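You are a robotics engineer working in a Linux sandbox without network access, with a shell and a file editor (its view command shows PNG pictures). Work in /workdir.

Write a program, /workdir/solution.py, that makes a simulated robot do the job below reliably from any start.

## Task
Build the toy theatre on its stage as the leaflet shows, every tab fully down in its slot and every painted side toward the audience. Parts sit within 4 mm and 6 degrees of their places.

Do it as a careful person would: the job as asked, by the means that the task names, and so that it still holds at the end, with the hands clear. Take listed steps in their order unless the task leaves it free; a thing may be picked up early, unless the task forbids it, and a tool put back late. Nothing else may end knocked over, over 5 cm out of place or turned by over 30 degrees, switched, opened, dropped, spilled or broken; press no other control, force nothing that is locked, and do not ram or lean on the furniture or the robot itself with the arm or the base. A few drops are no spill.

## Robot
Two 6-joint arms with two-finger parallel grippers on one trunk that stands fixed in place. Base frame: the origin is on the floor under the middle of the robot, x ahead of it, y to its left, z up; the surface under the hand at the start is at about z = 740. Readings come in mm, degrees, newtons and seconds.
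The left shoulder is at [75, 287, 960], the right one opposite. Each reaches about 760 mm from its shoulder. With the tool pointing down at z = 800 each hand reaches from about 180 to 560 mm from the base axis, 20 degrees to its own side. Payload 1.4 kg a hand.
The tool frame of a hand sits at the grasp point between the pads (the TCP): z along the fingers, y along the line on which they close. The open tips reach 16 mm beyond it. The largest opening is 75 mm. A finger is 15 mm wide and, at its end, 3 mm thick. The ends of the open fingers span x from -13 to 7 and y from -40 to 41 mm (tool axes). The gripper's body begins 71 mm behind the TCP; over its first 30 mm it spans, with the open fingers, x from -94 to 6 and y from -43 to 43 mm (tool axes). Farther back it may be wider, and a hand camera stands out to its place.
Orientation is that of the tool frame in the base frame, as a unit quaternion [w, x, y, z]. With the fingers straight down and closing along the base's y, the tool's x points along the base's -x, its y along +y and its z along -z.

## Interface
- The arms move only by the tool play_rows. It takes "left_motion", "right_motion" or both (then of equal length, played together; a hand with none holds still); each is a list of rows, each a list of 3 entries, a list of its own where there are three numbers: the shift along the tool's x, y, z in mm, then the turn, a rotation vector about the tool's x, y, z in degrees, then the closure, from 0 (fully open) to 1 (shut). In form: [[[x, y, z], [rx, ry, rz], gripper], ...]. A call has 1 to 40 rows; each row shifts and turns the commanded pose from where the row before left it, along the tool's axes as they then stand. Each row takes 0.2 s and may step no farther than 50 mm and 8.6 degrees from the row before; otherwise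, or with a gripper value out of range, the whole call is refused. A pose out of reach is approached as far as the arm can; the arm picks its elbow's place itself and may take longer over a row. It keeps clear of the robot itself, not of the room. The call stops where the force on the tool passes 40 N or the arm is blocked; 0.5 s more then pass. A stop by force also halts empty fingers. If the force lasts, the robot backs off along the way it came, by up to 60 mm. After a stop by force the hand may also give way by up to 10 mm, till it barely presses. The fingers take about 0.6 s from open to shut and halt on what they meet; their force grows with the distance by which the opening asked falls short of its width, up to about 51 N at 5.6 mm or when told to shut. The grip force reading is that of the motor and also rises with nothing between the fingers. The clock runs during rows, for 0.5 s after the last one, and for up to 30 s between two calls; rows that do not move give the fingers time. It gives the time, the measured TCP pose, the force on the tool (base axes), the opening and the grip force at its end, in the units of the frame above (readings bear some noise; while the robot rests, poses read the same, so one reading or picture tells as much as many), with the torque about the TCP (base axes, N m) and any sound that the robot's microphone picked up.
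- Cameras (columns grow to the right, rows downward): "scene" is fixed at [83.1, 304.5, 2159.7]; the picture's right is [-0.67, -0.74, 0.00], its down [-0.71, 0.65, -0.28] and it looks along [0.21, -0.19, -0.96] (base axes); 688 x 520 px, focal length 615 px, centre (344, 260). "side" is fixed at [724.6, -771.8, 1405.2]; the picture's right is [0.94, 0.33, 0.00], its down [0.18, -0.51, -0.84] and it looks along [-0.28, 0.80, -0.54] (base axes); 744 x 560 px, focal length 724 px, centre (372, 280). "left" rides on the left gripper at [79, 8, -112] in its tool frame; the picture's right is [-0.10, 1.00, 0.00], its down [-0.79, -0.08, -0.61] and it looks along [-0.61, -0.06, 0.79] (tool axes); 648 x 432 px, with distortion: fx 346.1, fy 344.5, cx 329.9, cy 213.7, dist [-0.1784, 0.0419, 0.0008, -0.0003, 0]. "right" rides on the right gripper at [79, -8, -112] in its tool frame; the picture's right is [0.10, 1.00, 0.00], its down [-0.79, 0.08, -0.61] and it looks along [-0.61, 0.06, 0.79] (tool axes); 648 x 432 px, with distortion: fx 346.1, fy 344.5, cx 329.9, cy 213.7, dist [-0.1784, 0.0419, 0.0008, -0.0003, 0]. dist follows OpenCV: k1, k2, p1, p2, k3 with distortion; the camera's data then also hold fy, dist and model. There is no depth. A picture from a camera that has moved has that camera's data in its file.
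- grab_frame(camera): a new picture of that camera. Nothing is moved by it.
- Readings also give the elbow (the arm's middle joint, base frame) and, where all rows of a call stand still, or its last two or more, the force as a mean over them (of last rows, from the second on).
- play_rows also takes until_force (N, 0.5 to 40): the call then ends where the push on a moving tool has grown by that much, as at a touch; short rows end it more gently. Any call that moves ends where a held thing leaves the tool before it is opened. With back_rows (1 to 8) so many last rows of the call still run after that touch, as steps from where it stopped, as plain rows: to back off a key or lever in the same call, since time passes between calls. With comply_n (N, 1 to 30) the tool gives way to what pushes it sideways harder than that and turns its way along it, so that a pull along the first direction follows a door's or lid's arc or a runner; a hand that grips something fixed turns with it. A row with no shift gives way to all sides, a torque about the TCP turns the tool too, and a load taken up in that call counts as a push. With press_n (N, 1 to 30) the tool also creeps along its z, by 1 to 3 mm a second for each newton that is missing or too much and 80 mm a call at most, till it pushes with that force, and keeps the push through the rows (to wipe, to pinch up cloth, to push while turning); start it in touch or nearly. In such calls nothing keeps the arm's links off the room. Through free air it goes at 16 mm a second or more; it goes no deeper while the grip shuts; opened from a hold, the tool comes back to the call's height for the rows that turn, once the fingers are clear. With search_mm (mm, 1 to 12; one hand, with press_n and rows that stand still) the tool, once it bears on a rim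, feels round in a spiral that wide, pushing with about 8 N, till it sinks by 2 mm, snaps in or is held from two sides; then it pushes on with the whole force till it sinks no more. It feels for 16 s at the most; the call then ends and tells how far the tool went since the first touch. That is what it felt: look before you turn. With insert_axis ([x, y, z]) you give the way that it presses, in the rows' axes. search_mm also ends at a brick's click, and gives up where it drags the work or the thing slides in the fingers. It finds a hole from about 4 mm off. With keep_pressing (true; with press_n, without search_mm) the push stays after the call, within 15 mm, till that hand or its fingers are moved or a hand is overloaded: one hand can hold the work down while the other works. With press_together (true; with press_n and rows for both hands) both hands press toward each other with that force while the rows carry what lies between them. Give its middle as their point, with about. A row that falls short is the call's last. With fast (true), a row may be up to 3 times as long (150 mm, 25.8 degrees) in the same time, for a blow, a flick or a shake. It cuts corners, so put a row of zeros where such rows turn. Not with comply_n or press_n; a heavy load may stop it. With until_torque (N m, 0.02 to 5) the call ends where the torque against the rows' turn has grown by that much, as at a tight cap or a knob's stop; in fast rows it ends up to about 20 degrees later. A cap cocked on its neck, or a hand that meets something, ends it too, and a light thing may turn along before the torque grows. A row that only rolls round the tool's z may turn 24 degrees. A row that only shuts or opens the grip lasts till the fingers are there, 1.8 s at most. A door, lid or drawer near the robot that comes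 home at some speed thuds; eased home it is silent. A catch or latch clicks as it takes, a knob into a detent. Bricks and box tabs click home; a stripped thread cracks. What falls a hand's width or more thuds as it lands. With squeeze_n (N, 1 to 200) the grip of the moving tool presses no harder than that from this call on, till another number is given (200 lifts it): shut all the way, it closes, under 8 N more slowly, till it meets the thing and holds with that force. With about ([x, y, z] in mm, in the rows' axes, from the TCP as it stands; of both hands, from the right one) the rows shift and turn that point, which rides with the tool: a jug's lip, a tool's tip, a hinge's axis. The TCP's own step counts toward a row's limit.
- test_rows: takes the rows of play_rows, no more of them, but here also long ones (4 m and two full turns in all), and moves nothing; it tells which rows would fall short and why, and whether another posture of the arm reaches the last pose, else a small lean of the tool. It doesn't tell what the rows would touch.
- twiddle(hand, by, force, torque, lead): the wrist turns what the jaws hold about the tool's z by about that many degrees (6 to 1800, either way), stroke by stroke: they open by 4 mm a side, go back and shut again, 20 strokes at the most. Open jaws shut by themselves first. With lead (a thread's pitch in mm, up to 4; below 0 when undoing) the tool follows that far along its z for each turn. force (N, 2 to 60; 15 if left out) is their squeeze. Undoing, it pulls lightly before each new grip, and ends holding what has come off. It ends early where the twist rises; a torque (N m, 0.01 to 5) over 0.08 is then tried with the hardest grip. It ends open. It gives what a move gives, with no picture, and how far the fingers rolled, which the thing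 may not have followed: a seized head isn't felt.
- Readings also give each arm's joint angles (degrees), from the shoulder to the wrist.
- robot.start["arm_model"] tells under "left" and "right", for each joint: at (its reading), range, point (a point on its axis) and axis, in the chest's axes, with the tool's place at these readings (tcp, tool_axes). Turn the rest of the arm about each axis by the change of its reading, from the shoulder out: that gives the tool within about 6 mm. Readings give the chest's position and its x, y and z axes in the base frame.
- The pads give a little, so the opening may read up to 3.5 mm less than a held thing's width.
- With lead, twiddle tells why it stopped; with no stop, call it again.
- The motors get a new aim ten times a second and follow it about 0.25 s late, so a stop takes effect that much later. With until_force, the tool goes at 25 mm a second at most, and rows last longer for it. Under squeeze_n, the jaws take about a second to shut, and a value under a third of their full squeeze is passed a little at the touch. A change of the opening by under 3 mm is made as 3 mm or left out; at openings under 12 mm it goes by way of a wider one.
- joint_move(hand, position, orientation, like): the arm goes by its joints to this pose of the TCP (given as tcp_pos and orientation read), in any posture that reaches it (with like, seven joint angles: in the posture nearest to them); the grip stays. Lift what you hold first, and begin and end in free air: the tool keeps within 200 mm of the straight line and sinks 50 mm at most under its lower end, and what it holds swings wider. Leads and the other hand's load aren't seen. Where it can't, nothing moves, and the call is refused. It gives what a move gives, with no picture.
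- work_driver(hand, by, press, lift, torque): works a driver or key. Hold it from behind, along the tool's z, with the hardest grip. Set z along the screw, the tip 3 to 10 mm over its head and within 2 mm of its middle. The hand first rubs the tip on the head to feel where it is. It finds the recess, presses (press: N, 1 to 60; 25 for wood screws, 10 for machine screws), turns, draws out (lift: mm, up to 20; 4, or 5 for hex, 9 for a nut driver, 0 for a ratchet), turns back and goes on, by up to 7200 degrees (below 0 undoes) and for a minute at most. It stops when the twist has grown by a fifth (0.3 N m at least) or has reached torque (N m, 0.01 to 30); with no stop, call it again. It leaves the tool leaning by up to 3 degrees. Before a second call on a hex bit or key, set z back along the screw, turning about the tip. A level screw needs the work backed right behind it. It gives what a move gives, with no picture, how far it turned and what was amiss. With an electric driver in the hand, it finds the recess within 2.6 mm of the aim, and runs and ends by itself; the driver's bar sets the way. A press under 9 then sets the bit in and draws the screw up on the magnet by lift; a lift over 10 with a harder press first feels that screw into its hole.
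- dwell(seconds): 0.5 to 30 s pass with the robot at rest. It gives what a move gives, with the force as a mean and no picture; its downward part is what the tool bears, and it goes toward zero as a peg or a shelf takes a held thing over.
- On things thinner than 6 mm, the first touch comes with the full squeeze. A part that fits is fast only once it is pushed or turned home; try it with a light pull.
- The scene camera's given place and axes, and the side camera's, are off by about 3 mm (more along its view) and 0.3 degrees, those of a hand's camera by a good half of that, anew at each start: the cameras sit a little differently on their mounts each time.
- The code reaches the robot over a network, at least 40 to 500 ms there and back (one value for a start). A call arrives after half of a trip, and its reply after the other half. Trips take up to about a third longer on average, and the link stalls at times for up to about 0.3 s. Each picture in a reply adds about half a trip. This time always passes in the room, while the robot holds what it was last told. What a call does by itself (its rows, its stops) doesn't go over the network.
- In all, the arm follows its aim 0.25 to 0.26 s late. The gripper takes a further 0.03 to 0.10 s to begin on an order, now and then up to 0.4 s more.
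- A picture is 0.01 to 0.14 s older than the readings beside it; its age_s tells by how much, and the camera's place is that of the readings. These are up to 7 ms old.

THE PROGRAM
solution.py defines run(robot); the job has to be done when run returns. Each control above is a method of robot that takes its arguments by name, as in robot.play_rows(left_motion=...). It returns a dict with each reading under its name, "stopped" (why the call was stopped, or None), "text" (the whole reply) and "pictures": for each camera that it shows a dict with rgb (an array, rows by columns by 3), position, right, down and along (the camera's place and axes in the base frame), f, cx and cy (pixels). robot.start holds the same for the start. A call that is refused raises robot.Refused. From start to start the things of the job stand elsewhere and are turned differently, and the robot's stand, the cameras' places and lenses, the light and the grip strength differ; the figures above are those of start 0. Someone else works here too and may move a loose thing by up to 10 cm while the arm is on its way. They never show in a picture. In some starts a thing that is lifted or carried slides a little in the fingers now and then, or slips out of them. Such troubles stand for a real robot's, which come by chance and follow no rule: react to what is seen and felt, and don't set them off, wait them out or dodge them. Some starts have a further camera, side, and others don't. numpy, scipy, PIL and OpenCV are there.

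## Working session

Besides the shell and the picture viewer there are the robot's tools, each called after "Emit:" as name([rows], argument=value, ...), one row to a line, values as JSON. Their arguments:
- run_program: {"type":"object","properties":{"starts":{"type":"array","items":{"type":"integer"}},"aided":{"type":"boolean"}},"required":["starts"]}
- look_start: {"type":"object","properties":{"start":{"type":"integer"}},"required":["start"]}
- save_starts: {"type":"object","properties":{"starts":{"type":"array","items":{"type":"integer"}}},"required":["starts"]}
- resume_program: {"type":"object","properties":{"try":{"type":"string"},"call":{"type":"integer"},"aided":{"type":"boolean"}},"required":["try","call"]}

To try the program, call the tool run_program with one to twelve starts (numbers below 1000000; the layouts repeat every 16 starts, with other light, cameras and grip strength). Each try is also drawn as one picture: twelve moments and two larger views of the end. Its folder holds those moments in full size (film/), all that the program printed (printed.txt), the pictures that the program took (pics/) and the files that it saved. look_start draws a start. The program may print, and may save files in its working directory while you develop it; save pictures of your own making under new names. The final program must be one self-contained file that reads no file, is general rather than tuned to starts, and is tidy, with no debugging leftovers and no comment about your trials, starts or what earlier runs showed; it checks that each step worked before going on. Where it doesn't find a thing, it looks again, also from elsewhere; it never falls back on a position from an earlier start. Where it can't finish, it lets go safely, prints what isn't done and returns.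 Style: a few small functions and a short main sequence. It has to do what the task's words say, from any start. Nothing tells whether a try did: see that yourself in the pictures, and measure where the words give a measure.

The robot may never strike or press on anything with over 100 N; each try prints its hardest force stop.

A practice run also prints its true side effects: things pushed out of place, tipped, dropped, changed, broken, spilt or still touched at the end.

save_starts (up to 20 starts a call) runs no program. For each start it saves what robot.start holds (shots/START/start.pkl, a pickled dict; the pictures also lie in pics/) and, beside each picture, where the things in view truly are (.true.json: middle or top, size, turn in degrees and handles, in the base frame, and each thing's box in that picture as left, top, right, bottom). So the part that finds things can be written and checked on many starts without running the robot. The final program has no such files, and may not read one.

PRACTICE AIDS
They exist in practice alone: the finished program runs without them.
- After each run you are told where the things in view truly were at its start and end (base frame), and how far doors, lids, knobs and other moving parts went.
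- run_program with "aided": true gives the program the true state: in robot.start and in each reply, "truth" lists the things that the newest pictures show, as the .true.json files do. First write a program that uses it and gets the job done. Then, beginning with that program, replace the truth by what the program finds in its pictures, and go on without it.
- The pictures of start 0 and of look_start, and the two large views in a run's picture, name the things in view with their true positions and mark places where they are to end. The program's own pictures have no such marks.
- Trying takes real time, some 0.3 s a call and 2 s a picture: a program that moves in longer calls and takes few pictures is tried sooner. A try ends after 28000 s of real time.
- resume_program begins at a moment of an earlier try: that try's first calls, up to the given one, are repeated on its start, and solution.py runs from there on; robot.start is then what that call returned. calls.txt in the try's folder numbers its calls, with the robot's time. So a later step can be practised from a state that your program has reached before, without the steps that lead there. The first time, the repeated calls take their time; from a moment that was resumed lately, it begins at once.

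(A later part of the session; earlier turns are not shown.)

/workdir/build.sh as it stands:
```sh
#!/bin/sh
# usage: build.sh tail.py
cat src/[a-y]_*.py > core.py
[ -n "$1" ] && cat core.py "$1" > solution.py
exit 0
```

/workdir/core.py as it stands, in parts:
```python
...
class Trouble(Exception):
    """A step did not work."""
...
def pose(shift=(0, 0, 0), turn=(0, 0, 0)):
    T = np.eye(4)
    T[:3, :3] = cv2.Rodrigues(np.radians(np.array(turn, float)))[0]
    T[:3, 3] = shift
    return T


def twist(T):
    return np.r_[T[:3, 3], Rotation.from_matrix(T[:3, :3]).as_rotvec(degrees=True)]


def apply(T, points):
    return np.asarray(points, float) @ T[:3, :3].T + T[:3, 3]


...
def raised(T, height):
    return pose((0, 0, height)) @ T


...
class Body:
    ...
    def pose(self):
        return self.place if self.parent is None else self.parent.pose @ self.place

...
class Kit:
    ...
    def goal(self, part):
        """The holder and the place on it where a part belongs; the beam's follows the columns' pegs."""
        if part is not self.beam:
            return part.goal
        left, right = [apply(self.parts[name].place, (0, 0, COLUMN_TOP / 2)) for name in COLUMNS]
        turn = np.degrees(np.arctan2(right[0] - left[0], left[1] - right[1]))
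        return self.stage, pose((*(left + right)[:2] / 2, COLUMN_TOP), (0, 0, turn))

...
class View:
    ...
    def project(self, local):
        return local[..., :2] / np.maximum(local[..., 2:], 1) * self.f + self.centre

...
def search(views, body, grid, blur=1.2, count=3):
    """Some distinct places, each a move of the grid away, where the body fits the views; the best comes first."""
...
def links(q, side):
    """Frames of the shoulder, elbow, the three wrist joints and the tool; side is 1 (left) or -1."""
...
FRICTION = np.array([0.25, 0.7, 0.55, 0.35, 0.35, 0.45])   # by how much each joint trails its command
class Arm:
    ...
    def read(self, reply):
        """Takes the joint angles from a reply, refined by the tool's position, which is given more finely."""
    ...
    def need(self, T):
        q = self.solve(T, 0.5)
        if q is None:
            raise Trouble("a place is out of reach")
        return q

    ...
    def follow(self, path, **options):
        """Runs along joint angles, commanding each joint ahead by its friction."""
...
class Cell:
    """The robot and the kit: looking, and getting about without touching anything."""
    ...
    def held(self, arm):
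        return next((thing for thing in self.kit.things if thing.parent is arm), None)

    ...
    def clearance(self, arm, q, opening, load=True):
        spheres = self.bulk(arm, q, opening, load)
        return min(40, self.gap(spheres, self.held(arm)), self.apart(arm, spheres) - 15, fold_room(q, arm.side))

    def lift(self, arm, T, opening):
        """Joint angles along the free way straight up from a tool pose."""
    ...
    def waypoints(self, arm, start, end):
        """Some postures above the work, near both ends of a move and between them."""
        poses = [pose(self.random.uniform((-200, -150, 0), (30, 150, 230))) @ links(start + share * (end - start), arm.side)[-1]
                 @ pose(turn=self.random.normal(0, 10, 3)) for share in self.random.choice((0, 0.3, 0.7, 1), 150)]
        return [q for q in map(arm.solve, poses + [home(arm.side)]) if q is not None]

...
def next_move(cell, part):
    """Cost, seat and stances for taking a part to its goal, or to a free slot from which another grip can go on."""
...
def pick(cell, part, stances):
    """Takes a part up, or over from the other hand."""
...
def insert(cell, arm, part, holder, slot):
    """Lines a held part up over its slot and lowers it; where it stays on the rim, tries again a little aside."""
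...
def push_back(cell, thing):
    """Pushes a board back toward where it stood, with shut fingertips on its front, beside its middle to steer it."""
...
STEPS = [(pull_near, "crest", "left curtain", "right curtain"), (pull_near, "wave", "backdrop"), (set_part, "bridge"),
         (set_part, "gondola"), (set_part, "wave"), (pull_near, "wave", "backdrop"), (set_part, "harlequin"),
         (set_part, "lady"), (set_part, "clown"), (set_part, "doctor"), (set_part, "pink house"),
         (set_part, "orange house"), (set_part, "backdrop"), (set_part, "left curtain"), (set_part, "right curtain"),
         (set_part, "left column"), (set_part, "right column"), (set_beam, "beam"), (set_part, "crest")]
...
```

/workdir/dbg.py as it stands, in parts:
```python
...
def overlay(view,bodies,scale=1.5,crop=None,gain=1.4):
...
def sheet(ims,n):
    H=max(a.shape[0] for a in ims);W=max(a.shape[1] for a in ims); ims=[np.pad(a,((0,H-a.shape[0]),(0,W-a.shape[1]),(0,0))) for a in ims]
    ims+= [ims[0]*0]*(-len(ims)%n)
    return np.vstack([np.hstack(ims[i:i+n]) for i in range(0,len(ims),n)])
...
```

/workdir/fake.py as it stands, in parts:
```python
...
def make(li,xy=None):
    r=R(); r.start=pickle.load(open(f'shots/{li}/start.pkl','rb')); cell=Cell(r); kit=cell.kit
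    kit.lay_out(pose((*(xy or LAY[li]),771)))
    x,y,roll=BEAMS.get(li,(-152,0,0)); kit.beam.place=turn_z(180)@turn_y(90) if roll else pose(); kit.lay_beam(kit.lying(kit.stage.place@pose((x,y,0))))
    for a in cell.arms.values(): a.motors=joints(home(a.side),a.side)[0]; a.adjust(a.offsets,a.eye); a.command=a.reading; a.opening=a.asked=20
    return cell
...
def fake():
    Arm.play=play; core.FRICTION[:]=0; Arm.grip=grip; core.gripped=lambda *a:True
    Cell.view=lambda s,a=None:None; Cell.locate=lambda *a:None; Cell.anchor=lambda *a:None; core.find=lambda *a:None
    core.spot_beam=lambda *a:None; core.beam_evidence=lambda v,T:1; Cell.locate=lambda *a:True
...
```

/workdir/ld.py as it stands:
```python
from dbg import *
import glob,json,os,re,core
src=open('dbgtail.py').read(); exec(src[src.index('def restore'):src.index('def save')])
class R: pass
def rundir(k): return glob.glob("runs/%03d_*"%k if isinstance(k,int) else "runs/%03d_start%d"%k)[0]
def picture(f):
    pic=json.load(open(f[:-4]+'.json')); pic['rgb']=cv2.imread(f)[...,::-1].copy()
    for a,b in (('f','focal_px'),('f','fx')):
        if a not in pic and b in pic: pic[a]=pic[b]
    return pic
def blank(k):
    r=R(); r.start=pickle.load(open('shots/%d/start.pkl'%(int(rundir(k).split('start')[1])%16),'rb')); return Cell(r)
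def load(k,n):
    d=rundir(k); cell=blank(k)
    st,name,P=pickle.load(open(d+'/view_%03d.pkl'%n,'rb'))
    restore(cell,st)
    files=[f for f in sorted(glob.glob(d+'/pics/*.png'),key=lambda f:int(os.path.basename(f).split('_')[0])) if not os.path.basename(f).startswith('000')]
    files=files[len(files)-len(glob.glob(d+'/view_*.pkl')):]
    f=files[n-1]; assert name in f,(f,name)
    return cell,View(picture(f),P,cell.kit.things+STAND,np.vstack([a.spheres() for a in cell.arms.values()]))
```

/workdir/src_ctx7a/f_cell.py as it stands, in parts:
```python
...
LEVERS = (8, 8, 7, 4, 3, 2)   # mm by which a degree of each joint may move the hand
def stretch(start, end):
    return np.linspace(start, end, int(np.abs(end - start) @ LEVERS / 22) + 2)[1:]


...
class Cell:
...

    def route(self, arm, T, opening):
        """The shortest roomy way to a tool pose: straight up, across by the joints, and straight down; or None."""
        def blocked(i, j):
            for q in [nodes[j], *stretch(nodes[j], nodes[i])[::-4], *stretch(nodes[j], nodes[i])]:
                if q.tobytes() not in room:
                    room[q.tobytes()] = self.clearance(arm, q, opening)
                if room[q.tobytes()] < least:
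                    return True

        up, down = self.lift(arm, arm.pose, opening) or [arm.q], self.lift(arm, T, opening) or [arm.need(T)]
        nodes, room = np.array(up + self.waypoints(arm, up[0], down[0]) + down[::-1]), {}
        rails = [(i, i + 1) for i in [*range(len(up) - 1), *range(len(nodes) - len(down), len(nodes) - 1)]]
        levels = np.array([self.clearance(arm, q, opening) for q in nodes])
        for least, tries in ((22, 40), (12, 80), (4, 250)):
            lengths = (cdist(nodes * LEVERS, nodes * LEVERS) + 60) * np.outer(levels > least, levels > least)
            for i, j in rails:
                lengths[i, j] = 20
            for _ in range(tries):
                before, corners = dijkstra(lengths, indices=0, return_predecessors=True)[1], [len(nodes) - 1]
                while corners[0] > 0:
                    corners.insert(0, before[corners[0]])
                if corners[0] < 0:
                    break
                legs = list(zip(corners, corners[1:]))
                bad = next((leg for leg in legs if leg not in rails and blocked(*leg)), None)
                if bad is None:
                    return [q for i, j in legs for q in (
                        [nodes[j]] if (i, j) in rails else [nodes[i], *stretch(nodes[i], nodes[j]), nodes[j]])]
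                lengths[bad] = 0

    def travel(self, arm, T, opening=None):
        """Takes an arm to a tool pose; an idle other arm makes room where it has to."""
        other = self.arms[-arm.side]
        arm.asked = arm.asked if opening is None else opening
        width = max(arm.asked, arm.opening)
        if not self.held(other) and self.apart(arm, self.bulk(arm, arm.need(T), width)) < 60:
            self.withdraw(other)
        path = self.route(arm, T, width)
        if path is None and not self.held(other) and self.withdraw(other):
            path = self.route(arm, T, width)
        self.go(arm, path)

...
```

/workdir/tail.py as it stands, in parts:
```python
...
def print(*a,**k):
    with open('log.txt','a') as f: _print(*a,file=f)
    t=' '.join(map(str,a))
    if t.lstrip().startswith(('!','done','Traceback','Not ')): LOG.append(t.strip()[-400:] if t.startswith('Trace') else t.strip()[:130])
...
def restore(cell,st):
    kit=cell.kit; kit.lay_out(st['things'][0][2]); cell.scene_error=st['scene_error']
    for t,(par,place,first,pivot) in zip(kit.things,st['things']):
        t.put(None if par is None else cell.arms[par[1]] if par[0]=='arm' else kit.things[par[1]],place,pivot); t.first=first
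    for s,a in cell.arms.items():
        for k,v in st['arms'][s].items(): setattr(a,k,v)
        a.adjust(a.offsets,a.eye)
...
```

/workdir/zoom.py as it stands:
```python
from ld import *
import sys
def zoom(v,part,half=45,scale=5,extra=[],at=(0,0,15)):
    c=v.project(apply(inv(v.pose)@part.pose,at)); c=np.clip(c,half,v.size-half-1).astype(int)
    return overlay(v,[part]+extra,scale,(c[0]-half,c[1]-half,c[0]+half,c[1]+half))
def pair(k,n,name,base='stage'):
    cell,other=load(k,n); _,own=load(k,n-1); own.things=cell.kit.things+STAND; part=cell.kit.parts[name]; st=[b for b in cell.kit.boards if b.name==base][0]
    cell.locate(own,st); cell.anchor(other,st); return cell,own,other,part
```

```bash
cd /workdir; for s in 32 33 35 36 37 39 42 44; do echo "$s: $(grep 'released backdrop' runs/022_start$s/log.txt)"; done; grep -h released runs/022_start*/log.txt | grep -E 'house|curtain' | head -40; cat src_ctx7a/i_work.py | grep -n -A22 'def straighten'
```

```text
32:    released backdrop True [ 0.4 -0.1  0.4 -0.1  3.1 -0.1]
33:    released backdrop True [ 0.2  0.2 -0.3  0.  -0.1 -0.2]
35:    released backdrop True [-1.6 -0.7  0.2  0.1  3.2  0.2]
36:    released backdrop True [ 0.4  0.3 -0.1 -0.  -0.2  0. ]
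37:    released backdrop True [-0.6  0.5  0.1 -0.1  0.3  0.7]
39:    released backdrop True [ 0.2 -0.1  0.3 -0.1 -0.1 -0.1]
42:    released backdrop True [ 0.1 -0.4  0.3 -0.1 -0.1 -0.1]
44:    released backdrop True [ 0.3 -0.4  0.4 -0.   2.5 -0.1]
   released pink house True [ 0.3 -0.1 -0.8  0.3  0.1  0.1]
   released orange house True [ 0.2 -0.4 -0.9 -0.3 -0.4 -0.1]
   released left curtain True [ 0.4  0.4 -0.2 -0.3  0.3  0.3]
   released right curtain True [ 0.1  0.  -0.3  0.6 -0.3  0. ]
   released pink house True [-0.2  0.5 -1.8  0.7 -0.  -0.2]
   released orange house True [ 0.  -0.2 -0.4 -0.2 -1.9 -0.1]
   released left curtain True [-0.2 -0.2 -0.7 -0.6  0.  -0. ]
   released right curtain True [ 0.   0.5  0.6  0.4 -0.1 -0.4]
   released pink house True [ 0.2 -0.3 -0.7  0.  -0.1 -0.5]
   released orange house True [-0.1 -0.   0.6 -0.   0.   0.2]
   released left curtain True [ 0.  -0.2 -0.1 -0.6 -0.  -0.2]
   released right curtain True [-0.3 -0.1 -0.2  0.2 -0.1  0.2]
   released pink house True [ 0.4  0.1 -1.3  0.3 -0.2  0. ]
   released orange house True [-0.  -0.1 -0.1  0.1 -0.  -0.4]
   released left curtain True [ 0.  -0.  -0.5 -0.8 -0.1 -0.4]
   released right curtain True [-0.1  0.7  2.7  0.2 -0.1 -0.2]
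   released pink house True [ 0.1 -0.5  0.2  0.  -0.   0. ]
   released orange house True [ 0.1 -0.  -0.9 -0.1 -0.   0. ]
   released left curtain True [ 0.2 -0.3 -0.4 -0.4 -0.3 -0.1]
   released right curtain True [-0.   0.2  0.7  0.4 -0.  -0.1]
   released pink house True [ 0.2  0.2 -1.2  0.   0.1  0. ]
   released orange house True [ 0.2 -0.1 -1.2  0.1  1.3 -0. ]
   released left curtain False [ 0.1  0.5 -0.4 -0.8  0.  -0.2]
   released left curtain True [ 0.1  0.2  1.1 -0.1 -0.1  0.4]
   released right curtain True [0.1 0.2 0.  0.6 0.  0.1]
   released pink house True [ 0.1 -0.7 -1.  -0.1  0.7 -0.3]
   released orange house True [ 0.3 -0.2 -0.3 -0.1  2.6 -0.2]
   released left curtain True [ 0.1 -0.2 -0.3 -0.7 -0.2 -0. ]
   released right curtain True [-0.3  0.2 -0.3  0.7 -0.   0.3]
   released pink house True [-0.  -0.7 -1.1 -0.1 -2.5  0.2]
   released orange house True [ 0.3  0.  -1.1 -0.   0.  -0.1]
   released left curtain True [ 0.1  0.2  2.9  0.3 -2.1 -0.2]
   released right curtain True [-0.1  0.2  0.1  0.6  0.1 -0.1]
115:def straighten(cell, arm, part, holder, slot):
116-    """Where a tall card leans in its slot, stands it upright between fingers that stop short of gripping it."""
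117-    for _ in range(2):
118-        if seated(cell.kit, part) and abs((inv(slot) @ part.place @ part.middle)[0, 3]) > 2.8:
119-            part.place = slot
120-            approach(cell, part, arm.stance)
121-            arm.grip(part.thickness + 2.5)
122-            release(cell, arm, part, holder, slot)
123-
124-
125-def seated(kit, part):
126-    holder, slot = kit.goal(part)
127-    off = np.abs(twist(inv(slot) @ part.place))
128-    return part.parent is holder and off[:3].max() < 3 and off[3:].max() < 4.5
129-
130-
131-def set_part(cell, part):
132-    for _ in range(5):
133-        if seated(cell.kit, part):
134-            return
135-        if not isinstance(part.parent, Arm) or part.seat is None:
136-            cost, part.seat, stances = next_move(cell, part)
137-            if cost == np.inf:
```

```bash
cd /workdir; cp -r src src_ctx8a; for f in t70.py t69.py t68.py t67.py; do echo "## $f"; cat $f; done; cat fake.py; grep -n -A40 '== pink house' runs/022_start44/log.txt | head -30
```

```text
## t70.py
from ld import *
cell,v=load((22,44),83); kit=cell.kit; arm=cell.arms[1]; part=kit.parts['pink house']; g=kit.parts['gondola']
j=json.load(open('runs/024_start44/pics/451_left.json')); C=camera_pose(j)
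eye0=inv(links(np.array(cell.robot.start['left_joint angles'])[JOINTS],1)[-1])@camera_pose(cell.robot.start['pictures']['left'])
q0=joints(C@inv(eye0),1)[0]+arm.offsets; T0=links(q0,1)[-1]; print('now',T0[:3,3],(T0@part.place@part.middle)[:3,3],q0)
holder,slot=part.goal; T1=raised(holder.pose@slot,34)@inv(part.place); q1=arm.need(T1); print('end',T1[:3,3],q1,len(stretch(q0,q1)))
for q in [q0,*stretch(q0,q1)]:
    P=links(q,1)[-1]@part.place; p=apply(P,part.samples[:,:3])
    print((P@part.middle)[:3,3],'dense %.1f'%g.distance(np.c_[p,np.zeros(len(p))]),'dots %.1f'%g.distance(dots(part,P)),'clear %.1f'%cell.clearance(arm,q,29))
## t69.py
from zoom import *
ims=[]
for k in ((22,37),(22,36)):
    n=[i for i in range(10,20) if pickle.load(open(rundir(k)+'/view_%03d.pkl'%i,'rb'))[1]=='scene'][0]
    cell,v=load(k,n); S=cell.kit.stage.place
    im=plane(v,apply(S,(-260,480,-22)),S[:3,1]*-0.75,S[:3,0]*0.75,1280,560)
    for x in range(-250,151,50): cv2.line(im,(0,int((x+260)/.75)),(12,int((x+260)/.75)),(0,0,255),1); cv2.putText(im,str(x),(14,int((x+260)/.75)+4),0,0.4,(0,0,255))
    for y in range(-450,451,50): cv2.putText(im,'|%d'%y,(int((480-y)/.75)-2,550),0,0.4,(0,0,255))
    ims.append(im)
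cv2.imwrite('v/sh.png',sheet(ims,1))
## t68.py
from ld import *
import fake
fake.fake(); core.FRICTION[:]=0
def dense(thing,T):
    p=apply(T,thing.samples[:,:3]); return np.c_[p,np.zeros(len(p))]
def go(self,arm,path):
    qs=[arm.q]+list(path); worst=(99,); part=self.held(arm)
    for i,(a,b) in enumerate(zip(qs,qs[1:])):
        for t in np.linspace(0,1,6):
            q=a+(b-a)*t; s=arm_spheres(q,arm.side,arm.opening)
            if part: s=np.vstack([s,dense(part,links(q,arm.side)[-1]@part.place)])
            worst=min(worst,(self.kit.parts['gondola'].distance(s),i,len(qs)))
    print('  ',arm.name,part and part.name,'%.1f at %d of %d'%worst if len(worst)>1 else '-',end=''); arm.follow(path)
Cell.go=go
for seed in range(4):
    cell=blank((22,44)); restore(cell,pickle.load(open('runs/022_start44/st_386_pink_house.pkl','rb'))); cell.random=np.random.default_rng(seed)
    core.set_part(cell,cell.kit.parts['pink house']); print()
## t67.py
from zoom import *
ims=[]
for n in range(52,156,1):
    cell,v=load((22,44),n); g=cell.kit.parts['gondola']
    if len(v.edges(g))<60 or v.size[0]<800: continue
    try: cell.anchor(v,cell.kit.stage)
    except Trouble: continue
    s=v.edges(g); T=inv(v.pose)@g.pose; m,nn,ok=v.measure(T,s,2); e=np.abs(((v.project(apply(T,s[:,:3]))-m)*nn).sum(1))
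    print(n,len(s),'%.2f'%np.mean(ok&(e<0.8)),end=' | ')
"""offline stand-in for the robot: perfect arms, no pictures"""
from dbg import *
import core
LAY=[(485,40),(388,21),(490,-4),(392,112),(388,46),(446,-85),(429,57),(480,154),(484,132),(439,-2),(523,52),(439,112),(529,111),(431,18),(386,22),(377,71)]
BEAMS={5:(-218,118,1),7:(-215,160,1),12:(-172,82,0),4:(-180,-32,0),13:(-152,0,0)}
class R: pass
def make(li,xy=None):
    r=R(); r.start=pickle.load(open(f'shots/{li}/start.pkl','rb')); cell=Cell(r); kit=cell.kit
    kit.lay_out(pose((*(xy or LAY[li]),771)))
    x,y,roll=BEAMS.get(li,(-152,0,0)); kit.beam.place=turn_z(180)@turn_y(90) if roll else pose(); kit.lay_beam(kit.lying(kit.stage.place@pose((x,y,0))))
    for a in cell.arms.values(): a.motors=joints(home(a.side),a.side)[0]; a.adjust(a.offsets,a.eye); a.command=a.reading; a.opening=a.asked=20
    return cell
def play(self,commands,**o):
    self.rows=getattr(self,'rows',0)+len(commands); self.motors=commands[-1]; self.opening=self.asked; self.adjust(self.offsets,self.eye)
def grip(self,o): self.asked=self.opening=o
def gname(G):
    z=G[:3,2]; return 'pinch(%.0f,%.0f) z=(%.2f,%.2f,%.2f) cam(%.1f,%.1f)'%(*apply(G,(-1,0,5))[1:],*z,*G[:2,0])
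def fake():
    Arm.play=play; core.FRICTION[:]=0; Arm.grip=grip; core.gripped=lambda *a:True
    Cell.view=lambda s,a=None:None; Cell.locate=lambda *a:None; Cell.anchor=lambda *a:None; core.find=lambda *a:None
    core.spot_beam=lambda *a:None; core.beam_evidence=lambda v,T:1; Cell.locate=lambda *a:True
if __name__=='__main__':
  import sys,traceback
  fake(); Q=[0]; V='-v' in sys.argv
  for li in map(int,[a for a in sys.argv[1:] if a[0]!='-']):
    cell=make(li); print('layout',li,LAY[li],end='\n' if V else ' '); kit=cell.kit
    o=core.next_move
    def np_(cell,part):
        t=time.time(); r=o(cell,part); c,(h,s),st=r
        if st is None: return r
        arm,G=st[0].arm,st[0].grip
        if Q[0]: pass
        elif V: print('  %-14s'%part.name,arm.name,'->',h.name,s[:2,3],'cost %.1f'%c,gname(G),'open',[x.opening for x in st],'%.1fs'%(time.time()-t),end=' ')
        else: print('%s:%s%.0f'%(part.name[:4] if ' ' not in part.name else part.name[0]+part.name.split()[1][:3],arm.name[0].upper(),c),end=' ')
        return r
    core.next_move=np_
    for f,n,*more in [(lambda c,p:inspect_beam(c),'beam')]+STEPS+[(push_back,b) for b in kit.boards]:
        t=time.time(); r0=[getattr(a,'rows',0) for a in cell.arms.values()]; p=kit.parts.get(n,n)
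        try:
            b=p.parent; x0=b and b.place[0,3]; b0=kit.beam.place; Q[0]=f is pull_near; f(cell,p,*[kit.parts[m] for m in more])
            if f is pull_near and x0!=b.place[0,3]: print('[pull %s %.0f%s]'%(b.name,x0-b.place[0,3],' parked' if norm(b0-kit.beam.place)>5 else ''),end=' ')
        except Trouble as e:
            print('\n   !!',f.__name__,p.name,'TROUBLE',e,[fr.name for fr in traceback.extract_tb(e.__traceback__)][1:],end=' ')
            if f in(set_part,set_beam): p.put(*kit.goal(p))
            for a in cell.arms.values(): a.motors=joints(home(a.side),a.side)[0]; a.adjust(a.offsets,a.eye)
        if V: print('| %.1fs rows'%(time.time()-t),[getattr(a,'rows',0)-x for a,x in zip(cell.arms.values(),r0)])
    core.next_move=o; print(flush=True)
238:== pink house t1149 c386 p81 r1222
239-   pick pink house t1149 c386 p81 r1222 left cost 5.5 pinch(14,75) z=(-0.00,-0.17,-0.98) open 29
240-       loc v82 left rack n145 0.88 at[-100.     3.     1.3    0.4   -0.1   -0.3]
241-       grip 0 2.2
242-   insert t1184 c394 p82 r1242 stage [ 58. -84.   0.]
243-       loc v83 stage n260 0.84 at[-91.7   0.1   0.7  -0.1   0.    1.3]
244-       loc v84 stage n191 0.86 at[-91.    3.5  -0.5   0.1   0.2   1.1]
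245-     fit v84 pink hou n178 0.88 d[0.16, 0.1, 0.13] mv[ 0.2 -0.6 -2.1  0.1 -0.2  0.1]
246-       tab 1.41 h 17.0 [-1.2 -1.4  5.  -0.2  0.1 -0.1]
247-       tab 0.95 h 16.7 [-0.5 -0.9  4.7 -0.2 -0.  -0.2]
248-       tab 0.40 h 16.5 [ 0.4  0.4  4.4 -0.1 -0.1  0. ]
249-       loc v85 stage n262 0.86 at[-91.6  -0.2   0.8  -0.1  -0.    1.3]
250-       loc v86 stage n200 0.87 at[-90.3   3.4   0.5   0.2   0.1   1. ]
251-     fit v86 pink hou n173 0.85 d[0.16, 0.1, 0.14] mv[ 0.1 -0.  -0.   0.  -0.1  0.2]
252-       tab 0.64 h 16.2 [ 0.3  0.6  4.2 -0.   0.   0.1]
253-       tab 0.52 h 8.8 [ 0.5 -0.2 -3.3 -0.2 -0.1  0. ]
254-       rub 1.5
255-       tab 0.16 h 1.8 [  0.1  -0.2 -10.3   0.4  -0.4  -0.3]
256-       tab 0.16 h 1.8 [  0.1  -0.2 -10.3   0.4  -0.4  -0.3]
257-       tab 1.10 h -0.1 [  0.9   1.1 -12.2   0.5  -0.3   0.1]
258-       grip 29.0 29.0
259-       loc v87 stage n208 0.78 at[-90.4   0.8   1.7  -0.1  -0.    1.4]
260-       loc v88 stage n182 0.88 at[-89.5   3.4   1.4   0.2   0.    0.9]
261-     fit v88 pink hou n114 0.77 d[0.09, 0.19, 0.22] mv[-0.  -0.7 -1.1 -0.1 -2.5  0.2]
262-   released pink house True [-0.  -0.7 -1.1 -0.1 -2.5  0.2]
263-== orange house t1255 c415 p88 r1340
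264-   pick orange house t1255 c415 p88 r1341 left cost 5.5 pinch(0,100) z=(0.00,-0.17,-0.98) open 29
265-       loc v89 left rack n122 0.95 at[-98.7   4.2  -0.4  -0.3  -0.1  -0.1]
266-       grip 0 2.2
267-   insert t1282 c422 p89 r1357 stage [58. 84.  0.]
```

```bash
cd /workdir; cat > t71.py <<'E'
from ld import *
import fake
fake.fake(); core.FRICTION[:]=0
cell=blank((22,44)); restore(cell,pickle.load(open('runs/022_start44/st_386_pink_house.pkl','rb')))
part=cell.kit.parts['pink house']
cost,part.seat,st=next_move(cell,part); core.pick(cell,part,st); arm=part.parent
holder,slot=part.seat; T=raised(holder.pose@slot,34)@inv(part.place)
for name,rail in (('up',cell.lift(arm,arm.pose,arm.opening)),('down',cell.lift(arm,T,arm.opening))):
    print(name,[(int(links(q,1)[-1][2,3]),round(cell.clearance(arm,q,arm.opening))) for q in rail])
W=cell.waypoints(arm,arm.q,arm.need(T)); print(len(W),np.sort([round(cell.clearance(arm,q,arm.opening)) for q in W]))
print(arm.pose[:3,3],T[:3,3])
E
python3 t71.py
```

```text
up [(870, 12), (885, 27), (900, 35), (915, 35), (930, 35), (945, 34)]
down [(885, -26)]
59 [-46 -46 -42 -39 -34 -25 -24  -6  -5  -3  -2   0   0   0   2   5   6   9  11  13  18  19  21  28  32  32  33  33  35  35  37  37  40  40  40  40  40  40  40  40  40  40  40  40  40  40  40  40  40
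  40  40  40  40  40  40  40  40  40  40]
[446.81 439.96 870.48] [497.58  54.95 885.81]
```

```bash
cd /workdir; sed -i 's/^holder,slot=part.seat;/cell.withdraw(cell.arms[-1]); holder,slot=part.seat;/' t71.py; python3 t71.py
```

```text
up [(870, 12), (885, 27), (900, 35), (915, 35), (930, 35), (945, 34)]
down [(885, 11), (900, 16), (915, 23), (930, 35), (945, 40), (960, 40)]
62 [ 0  0  5 11 12 14 18 19 19 20 26 27 28 29 30 30 31 31 32 33 35 38 40 40 40 40 40 40 40 40 40 40 40 40 40 40 40 40 40 40 40 40 40 40 40 40 40 40 40 40 40 40 40 40 40 40 40 40 40 40 40 40]
[446.81 439.96 870.48] [497.58  54.95 885.81]
```

```bash
cd /workdir; cat > t72.py <<'E'
"""route statistics in fake runs"""
from dbg import *
import core,fake,sys,inspect
fake.fake()
S=[]
def go(self,arm,path):
    if not path: raise Trouble('no way')
    c=np.array([self.clearance(arm,q,max(arm.asked,arm.opening)) for q in path])
    P=np.array([links(q,arm.side)[-1][:3,3] for q in [arm.q]+list(path)]); h=norm(np.diff(P[:,:2],axis=0),axis=1)>2
    S.append((c[h].min() if h.any() else 40,(c[h]<12).sum(),len(path),D[0],getattr(self.held(arm),'name','-')))
    arm.follow(path)
Cell.go=go; D=[0]
_r=Cell.route
def route(self,*a):
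    t=time.time(); r=_r(self,*a); D[0]=time.time()-t; return r
Cell.route=route
for li in map(int,sys.argv[1:]):
    cell=fake.make(li); kit=cell.kit; S.clear(); t=time.time()
    for f,*n in STEPS:
        try: f(cell,*[kit.parts[m] for m in n])
        except Trouble as e: print('!!',n,e)
    for b in kit.boards: push_back(cell,b)
    print(li,'routes',len(S),'rows',sum(s[2] for s in S),'<22:',sum(s[0]<22 for s in S),'time %.0f max %.1f total %.0f'%(sum(s[3] for s in S),max(s[3] for s in S),time.time()-t),'tight',[(round(s[0]),int(s[1]),s[4]) for s in S if s[0]<12],flush=True)
E
(python3 t72.py 12 1 & python3 t72.py 5 3; wait)
```

```text
5 routes 62 rows 3269 <22: 2 time 32 max 2.8 total 90 tight [(6, 12, '-'), (6, 18, 'pink house')]
12 routes 75 rows 4345 <22: 11 time 43 max 2.6 total 95 tight [(4, 20, 'gondola'), (4, 24, '-'), (7, 33, '-')]
3 routes 61 rows 3353 <22: 6 time 33 max 2.4 total 75 tight []
1 routes 60 rows 3274 <22: 5 time 34 max 3.5 total 77 tight [(4, 19, 'pink house'), (6, 14, 'left column')]
```

```bash
cd /workdir; python3 - <<'E'
import re
s=open('src/f_cell.py').read()
a=s.index('    def route(self'); b=s.index('    def travel(self')
new='''    def route(self, arm, T, opening):
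        """A short and roomy way to a tool pose: straight up, across by the joints, and straight down; or None."""
        def toll(q, wanted):
            room = self.clearance(arm, q, opening)
            return np.inf if room < 4 else max(0, wanted - room) ** 2

        up, down = self.lift(arm, arm.pose, opening) or [arm.q], self.lift(arm, T, opening) or [arm.need(T)]
        nodes = np.array(up + self.waypoints(arm, up[0], down[0]) + down[::-1])
        rails = [(i, i + 1) for i in [*range(len(up) - 1), *range(len(nodes) - len(down), len(nodes) - 1)]]
        tolls, unchecked = np.array([toll(q, 22) for q in nodes]), {leg: () for leg in rails}
        lengths = cdist(nodes * LEVERS, nodes * LEVERS) + 60 + tolls + tolls[:, None]
        for leg in rails:
            lengths[leg] = 15
        for wanted in np.linspace(22, 4, 1500):
            before, corners = dijkstra(lengths, indices=0, return_predecessors=True)[1], [len(nodes) - 1]
            while corners[0] > 0:
                corners.insert(0, before[corners[0]])
            if corners[0] < 0:
                return None
            legs = list(zip(corners, corners[1:]))
            found = ((leg, toll(q, wanted)) for leg in legs
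                     for q in unchecked.setdefault(leg, iter(self.random.permutation(stretch(*nodes[list(leg)])))))
            leg, extra = next((each for each in found if each[1]), (None, 0))
            if leg is None:
                return [q for i, j in legs for q in ([nodes[j]] if (i, j) in rails else [nodes[i], *stretch(nodes[i], nodes[j]), nodes[j]])]
            lengths[leg] += extra

'''
open('src/f_cell.py','w').write(s[:a]+new+s[b:])
E
./build.sh; (python3 t72.py 12 1 & python3 t72.py 5 3; wait)
```

```text
5 routes 62 rows 3182 <22: 24 time 35 max 5.0 total 91 tight []
12 routes 75 rows 4314 <22: 26 time 49 max 4.2 total 100 tight []
3 routes 61 rows 3300 <22: 31 time 35 max 3.1 total 77 tight []
1 routes 60 rows 3226 <22: 23 time 35 max 4.1 total 77 tight []
```

```bash
cd /workdir; grep -n 'toll(q, 22)\|linspace(22' src/f_cell.py; sed -i 's/toll(q, 22)/toll(q, 26)/; s/linspace(22, 4, 1500)/linspace(26, 4, 1500)/' src/f_cell.py; sed -i 's/for s in S if s\[0\]<12/for s in S if s[0]<18/' t72.py; ./build.sh; (python3 t72.py 12 1 & python3 t72.py 7 3; wait)
```

```text
95:        tolls, unchecked = np.array([toll(q, 22) for q in nodes]), {leg: () for leg in rails}
99:        for wanted in np.linspace(22, 4, 1500):
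12 routes 75 rows 4320 <22: 4 time 42 max 3.6 total 88 tight [(17, 0, '-'), (17, 0, '-')]
7 routes 77 rows 4624 <22: 8 time 43 max 2.6 total 95 tight [(17, 0, '-')]
1 routes 60 rows 3265 <22: 3 time 34 max 5.1 total 71 tight [(17, 0, 'left column')]
3 routes 61 rows 3348 <22: 6 time 32 max 1.8 total 70 tight []
```

```bash
cd /workdir; grep -A32 '== left column' runs/022_start39/log.txt | cut -c1-150; grep -h 'released .* column' runs/022_start*/log.txt
```

```text
== left column t1508 c522 p129 r1636
   pick left column t1508 c522 p129 r1637 left cost 11.2 pinch(0,105) z=(0.66,-0.38,-0.64) open 47
       grip 0 18.4
   insert t1549 c531 p130 r1657 stage [-82. 116.   0.]
       loc v131 stage n181 0.89 at[-51.7  -0.5  -1.3   0.2   0.1   0.1]
       loc v132 stage n122 0.86 at[-54.1   2.    1.1   0.2  -0.2  -0.1]
     fit v132 left col n156 0.69 d[0.21, 0.1, 0.23] mv[ 2.1 -0.5  9.6 -0.3 -1.  -0.1]
       tab 4.55 h 15.1 [-4.6 -0.5  3.1  0.   0.7 -0. ]
       tab 4.61 h 15.0 [-4.6 -1.   3.  -0.2  0.9  0. ]
       tab 4.98 h 13.9 [-5.  -1.2  1.9 -0.2  1.1 -0.2]
       tab 5.63 h 13.0 [-5.6 -0.7  0.9 -0.2  1.   0.1]
       tab 4.95 h 14.0 [-4.9  0.2  2.  -0.1  1.1  0.2]
       loc v133 stage n213 0.90 at[-52.3  -1.   -0.9   0.2   0.    0.1]
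       loc v134 stage n127 0.87 at[-53.7   0.4   0.5   0.2  -0.1  -0.1]
     fit v134 left col n171 0.73 d[0.22, 0.09, 0.25] mv[-0.4  1.3 -0.   0.4 -0.1 -0.1]
       tab 5.15 h 13.6 [-5.1  1.5  1.6 -0.   1.1  0.2]
       tab 4.19 h 15.3 [-4.2 -1.   3.2 -0.4  0.7 -0.2]
       tab 5.58 h 14.2 [-5.6 -0.3  2.2 -0.1  1.2 -0.1]
       tab 5.63 h 12.6 [-5.6 -1.   0.6 -0.2  0.9 -0.1]
       tab 5.00 h 13.2 [-5.  -1.4  1.2  0.   1.   0.2]
       tab 2.83 h 14.6 [-2.8 -0.9  2.6 -0.2  0.7  0. ]
       loc v135 stage n217 0.93 at[-52.2  -1.4  -0.9   0.1   0.    0.1]
       loc v136 stage n100 0.87 at[-53.7  -0.3   0.5   0.1  -0.1  -0.3]
     fit v136 left col n167 0.72 d[0.22, 0.09, 0.25] mv[ 0.7  0.6 -0.   0.3 -0.1 -0.1]
       tab 2.72 h 14.8 [-2.7 -0.9  2.8 -0.2  0.8  0.1]
       tab 4.19 h 15.1 [-4.2  0.3  3.1  0.   0.6 -0. ]
       tab 3.70 h 13.6 [-3.7 -0.2  1.6 -0.2  0.8 -0.1]
       tab 2.45 h 13.9 [-2.4  0.6  1.9  0.1  0.7 -0. ]
       tab 5.48 h 15.2 [-5.5 -0.2  3.2 -0.2  0.9  0.1]
       tab 5.08 h 14.0 [-5.1  0.8  2.   0.1  0.8 -0. ]
       loc v137 stage n224 0.92 at[-52.2  -1.   -0.9   0.2   0.    0.1]
       loc v138 stage n107 0.87 at[-53.5  -0.8   0.5   0.   -0.1  -0.3]
     fit v138 left col n164 0.71 d[0.22, 0.09, 0.24] mv[ 0.4  0.8  0.   0.4  0.  -0.1]
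--
== left column t1814 c646 p159 r1943
   insert t1814 c646 p159 r1943 stage [-82. 116.   0.]
   !TROUBLE a place is out of reach t1814 c646 p159 r1943 ['attempt', 'set_part', 'insert', 'travel', 'need']
Trying again: a place is out of reach.
       spot [ -64.  -304.     6.8   -0.    90.    -0. ]
       loc v160 stage n176 0.96 at[-50.8  -0.4  -0.2  -0.    0.    0.2]
       loc v160 left rack n311 0.96 at[-61.6  -1.   -0.2  -0.    0.   -0.5]
       loc v160 right rack n244 0.94 at[-29.5   0.5  -0.2   0.    0.    1.2]
== left column t1814 c647 p160 r1946
   insert t1814 c647 p160 r1946 stage [-82. 116.   0.]
   !TROUBLE a place is out of reach t1814 c647 p160 r1946 ['attempt', 'set_part', 'insert', 'travel', 'need']
!FAILED left column a place is out of reach
Traceback (most recent call last):
  File "solution.py", line 1551, in run
    try: main(robot); print('done',stamp()); save('end')
         ~~~~^^^^^^^
  File "solution.py", line 1558, in main
    try: attempt(cell,step,*[cell.kit.parts[n] for n in names])
         ~~~~~~~^^^^^^^^^^^^^^^^^^^^^^^^^^^^^^^^^^^^^^^^^^^^^^^
  File "solution.py", line 1447, in attempt
    step(cell, *things)
    ~~~~^^^^^^^^^^^^^^^
  File "solution.py", line 1507, in g
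    r=f(*a,**k)
  File "solution.py", line 1298, in set_part
    insert(cell, arm, part, *part.seat)
    ~~~~~~^^^^^^^^^^^^^^^^^^^^^^^^^^^^^
  File "solution.py", line 1507, in g
    r=f(*a,**k)
  File "solution.py", line 1248, in insert
    cell.travel(arm, tool(22))
    ~~~~~~~~~~~^^^^^^^^^^^^^^^
  File "solution.py", line 828, in travel
    if not self.held(other) and self.apart(arm, self.bulk(arm, arm.need(T), width)) < 60:
                                                               ~~~~~~~~^^^
  File "solution.py", line 626, in need
    raise Trouble("a place is out of reach")
<run_path>.Trouble: a place is out of reach

   released left column True [-0.2  0.2  1.2 -1.1 -1.1 -0. ]
   released right column True [ 0.   0.1  0.1 -0.1  0.2  0.2]
   released left column True [ 0.1 -0.4 -0.  -0.2 -0.2 -0.2]
   released right column True [ 0.   0.1  0.3  0.  -0.1 -0. ]
   released left column True [-0.6  0.6  0.3  0.6  0.  -0.5]
   released right column True [-0.4  0.   0.4  0.1  0.   0.1]
   released left column True [-0.1  0.1  0.8 -0.  -0.7 -0.3]
   released right column True [-0.3 -0.   0.4 -0.  -0.   0.3]
   released left column True [-0.3  0.4  0.3 -0.  -0.2 -0.2]
   released right column True [-0.3  0.   0.1  0.  -0.1  0. ]
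   released left column True [-0.  -0.  -0.1  0.3  0.   0.2]
   released right column True [-0.1  0.2  0.3  0.1 -0.2  0.4]
   released left column True [-0.5  0.2  0.7  0.2  0.  -0.4]
   released right column True [-0.4  0.1  0.3 -0.1  0.   0.2]
```

```bash
cd /workdir; cat > t73.py <<'E'
from zoom import *
ims=[]
for k,n in (((22,39),132),((22,37),None)):
    if n is None:
        L=open(rundir(k)+'/log.txt').read().split('== left column')[1]; n=int(re.search(r'fit v(\d+) left col',L).group(1))
    cell,own,other,part=pair(k,n,'left column')
    for v in (own,other):
        c=v.project(apply(inv(v.pose)@part.pose,(0,0,60))); h=130; c=np.clip(c,h,v.size-h-1).astype(int)
        ims.append(overlay(v,[],2.6,(c[0]-h,c[1]-h,c[0]+h,c[1]+h)))
cv2.imwrite('v/sh.png',sheet(ims,2))
E
python3 t73.py
```

```text
(no output)
```

View /workdir/v/sh.png

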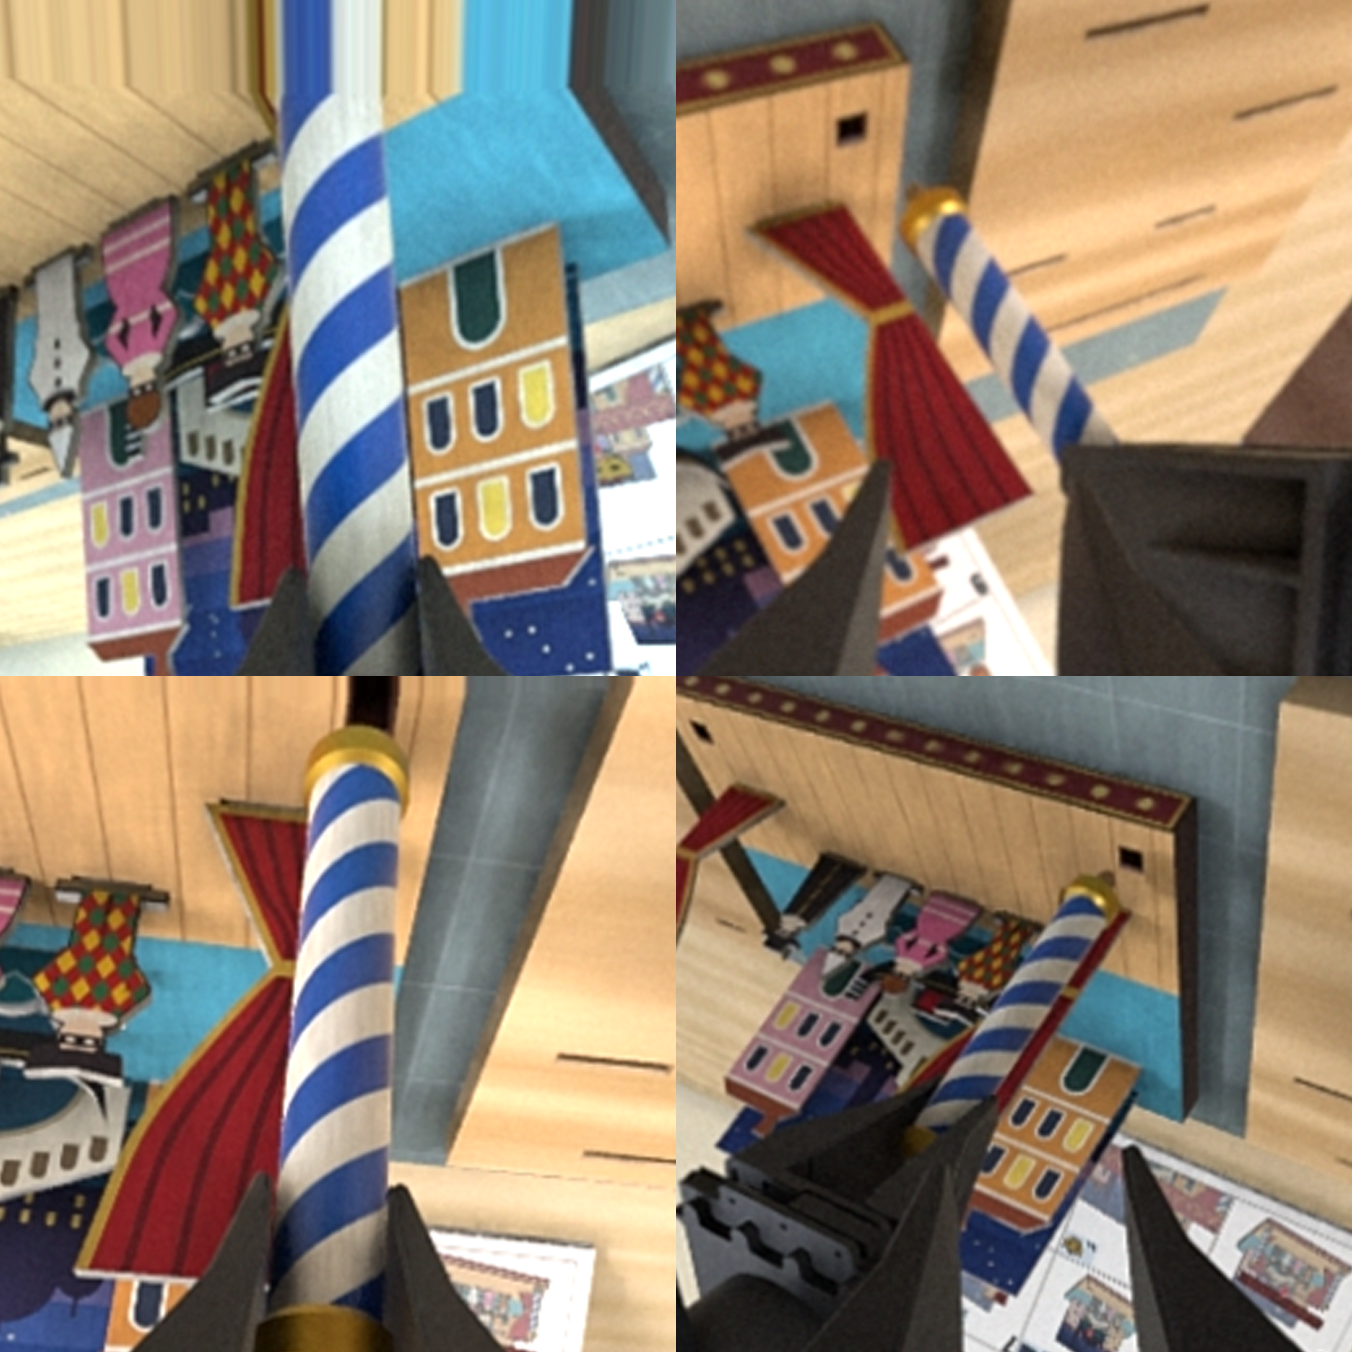

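```bash
cd /workdir; cat > t74.py <<'E'
from zoom import *
ims=[]
for n in (132,134,138):
    cell,own,other,part=pair((22,39),n,'left column')
    print(twist(inv(cell.kit.stage.place@part.goal[1])@part.pose))
    ims.append(zoom(other,part,60,4,[cell.kit.stage],(0,0,0)))
cv2.imwrite('v/sh.png',sheet(ims,3))
E
python3 t74.py
```

```text
[-2.51  6.1  30.    0.59  1.08 -0.37]
[-4.17  0.71 13.6  -0.15  1.11  0.17]
[-4.77  0.55 13.94 -0.01  0.83 -0.09]
```

View /workdir/v/sh.png

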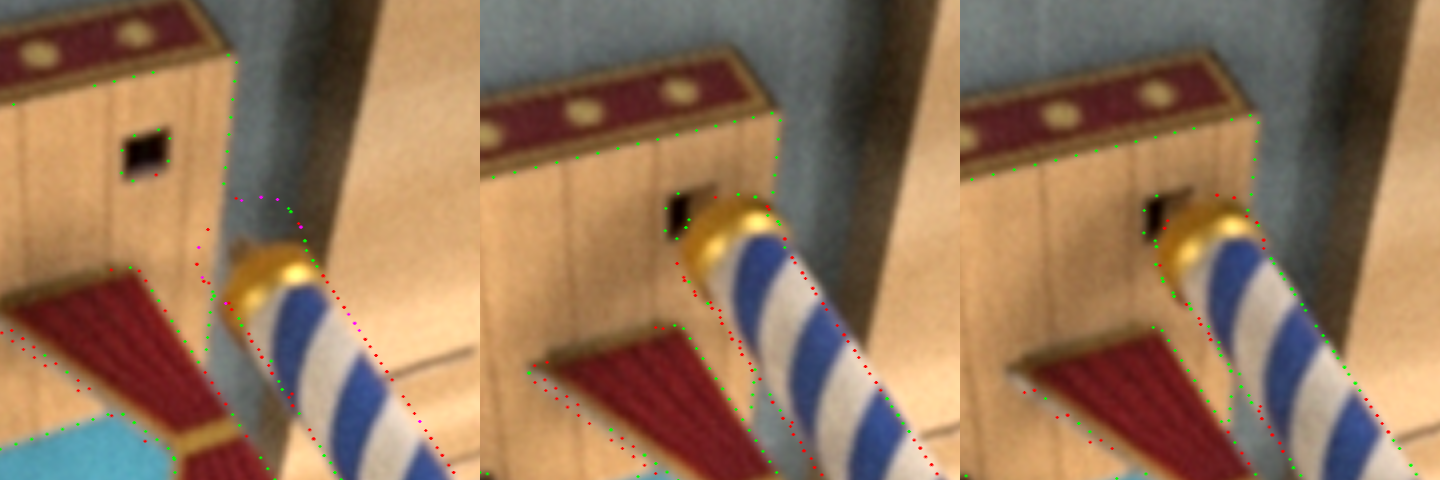

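```bash
cd /workdir; cat > t74.py <<'E'
from zoom import *
ims=[]
L=open(rundir((22,37))+'/log.txt').read().split('== left column')[1]; m=[int(x) for x in re.findall(r'fit v(\d+) left col',L)]
for k,n in (((22,39),138),((22,37),m[1])):
    cell,own,other,part=pair(k,n,'left column')
    print(twist(inv(cell.kit.stage.place@part.goal[1])@part.pose), norm(other.pose[:3,3]-part.pose[:3,3]))
    ims+=[zoom(other,part,45,7,[],(0,0,25)),zoom(own,part,45,7,[],(0,0,25))]
cv2.imwrite('v/sh.png',sheet(ims,2))
E
python3 t74.py; grep -h -m1 -A3 '"left column"\|column' shots/0/pics/*scene.true.json | head; python3 - <<'E'
import json,glob
d=json.load(open(glob.glob('/workdir/shots/0/pics/*scene.true.json')[0]))
for t in (d if isinstance(d,list) else d.get('things',d)):
    if 'column' in str(t) or 'pole' in str(t): print(t)
E
```

```text
[-4.77  0.55 13.94 -0.01  0.83 -0.09] 302.08325440381947
[-0.31 -0.3  15.76  0.12  0.08 -0.08] 379.53130170940875
{"time_s": 0.0, "things": [{"name": "toy stage", "centre": [485.0, 40.0, 760.0], "size": [270.0, 200.0, 22.0], "yaw": -90.0, "tilt": 0, "foot_top_z": [749.0, 771.0], "box": [245, 170, 385, 302]}, {"name": "cream bridge", "centre": [460.0, 372.0, 795.0], "size": [100.0, 3.0, 82.0], "yaw": -90.0, "tilt": 0, "foot_top_z": [753.0, 836.0], "box": [192, 315, 230, 348]}, {"name": "black gondola", "centre": [405.0, 270.0, 781.0], "size": [101.0, 3.0, 54.0], "yaw": -90.0, "tilt": 0, "foot_top_z": [754.0, 808.0], "box": [243, 303, 278, 334]}, {"name": "teal wave strip", "centre": [350.0, 364.0, 771.0], "size": [114.0, 3.0, 34.0], "yaw": -90.0, "tilt": 0, "foot_top_z": [753.0, 788.0], "box": [225, 348, 266, 384]}, {"name": "red harlequin figure", "centre": [405.0, -270.0, 791.0], "size": [30.0, 3.0, 74.0], "yaw": -90.0, "tilt": 0, "foot_top_z": [754.0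, 828.0], "box": [426, 162, 438, 180]}, {"name": "pink lady figure", "centre": [405.0, -326.0, 791.0], "size": [29.0, 3.0, 75.0], "yaw": -90.0, "tilt": 1, "foot_top_z": [753.0, 829.0], "box": [442, 149, 454, 166]}, {"name": "white clown figure", "centre": [405.0, -158.0, 794.0], "size": [29.0, 3.0, 81.0], "yaw": -90.0, "tilt": 1, "foot_top_z": [753.0, 835.0], "box": [393, 193, 404, 209]}, {"name": "black doctor figure", "centre": [405.0, -215.0, 792.0], "size": [29.0, 3.0, 76.0], "yaw": -90.0, "tilt": 1, "foot_top_z": [753.0, 830.0], "box": [410, 177, 421, 195]}, {"name": "orange house", "centre": [515.0, 252.0, 822.0], "size": [60.0, 3.0, 137.0], "yaw": -90.0, "tilt": 0, "foot_top_z": [754.0, 891.0], "box": [220, 261, 248, 290]}, {"name": "pink house", "centre": [515.0, 342.0, 822.0], "size": [59.0, 3.0, 137.0], "yaw": -90.0, "tilt": 0, "foot_top_z": [754.0, 891.0], "box": [187, 288, 218, 315]}, {"name": "blue backdrop", "centre": [572.0, 322.0, 829.0], "size": [216.0, 3.0, 150.0], "yaw": -90.0, "tilt": 2, "foot_top_z": [754.0, 904.0], "box": [144, 235, 236, 315]}, {"name": "left red curtain", "centre": [570.0, -172.0, 822.0], "size": [45.0, 3.0, 136.0], "yaw": -90.0, "tilt": 1, "foot_top_z": [753.0, 890.0], "box": [349, 125, 365, 161]}, {"name": "right red curtain", "centre": [570.0, -252.0, 822.0], "size": [46.0, 3.0, 136.0], "yaw": -90.0, "tilt": 1, "foot_top_z": [753.0, 890.0], "box": [375, 105, 391, 140]}, {"name": "gold mask crest", "centre": [350.0, -242.0, 784.0], "size": [71.0, 3.0, 60.0], "yaw": -90.0, "tilt": 0, "foot_top_z": [754.0, 814.0], "box": [428, 184, 452, 206]}, {"name": "striped column", "centre": [515.0, -287.0, 829.0], "size": [21.0, 21.0, 150.0], "yaw": -90.0, "tilt": 0, "foot_top_z": [754.0, 904.0], "box": [401, 113, 415, 146]}, {"name": "striped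 column", "centre": [515.0, -334.0, 829.0], "size": [21.0, 21.0, 150.0], "yaw": -90.0, "tilt": 0, "foot_top_z": [754.0, 904.0], "box": [414, 101, 429, 135]}]}
{'name': 'striped column', 'centre': [515.0, -287.0, 829.0], 'size': [21.0, 21.0, 150.0], 'yaw': -90.0, 'tilt': 0, 'foot_top_z': [754.0, 904.0], 'box': [401, 113, 415, 146]}
{'name': 'striped column', 'centre': [515.0, -334.0, 829.0], 'size': [21.0, 21.0, 150.0], 'yaw': -90.0, 'tilt': 0, 'foot_top_z': [754.0, 904.0], 'box': [414, 101, 429, 135]}
```

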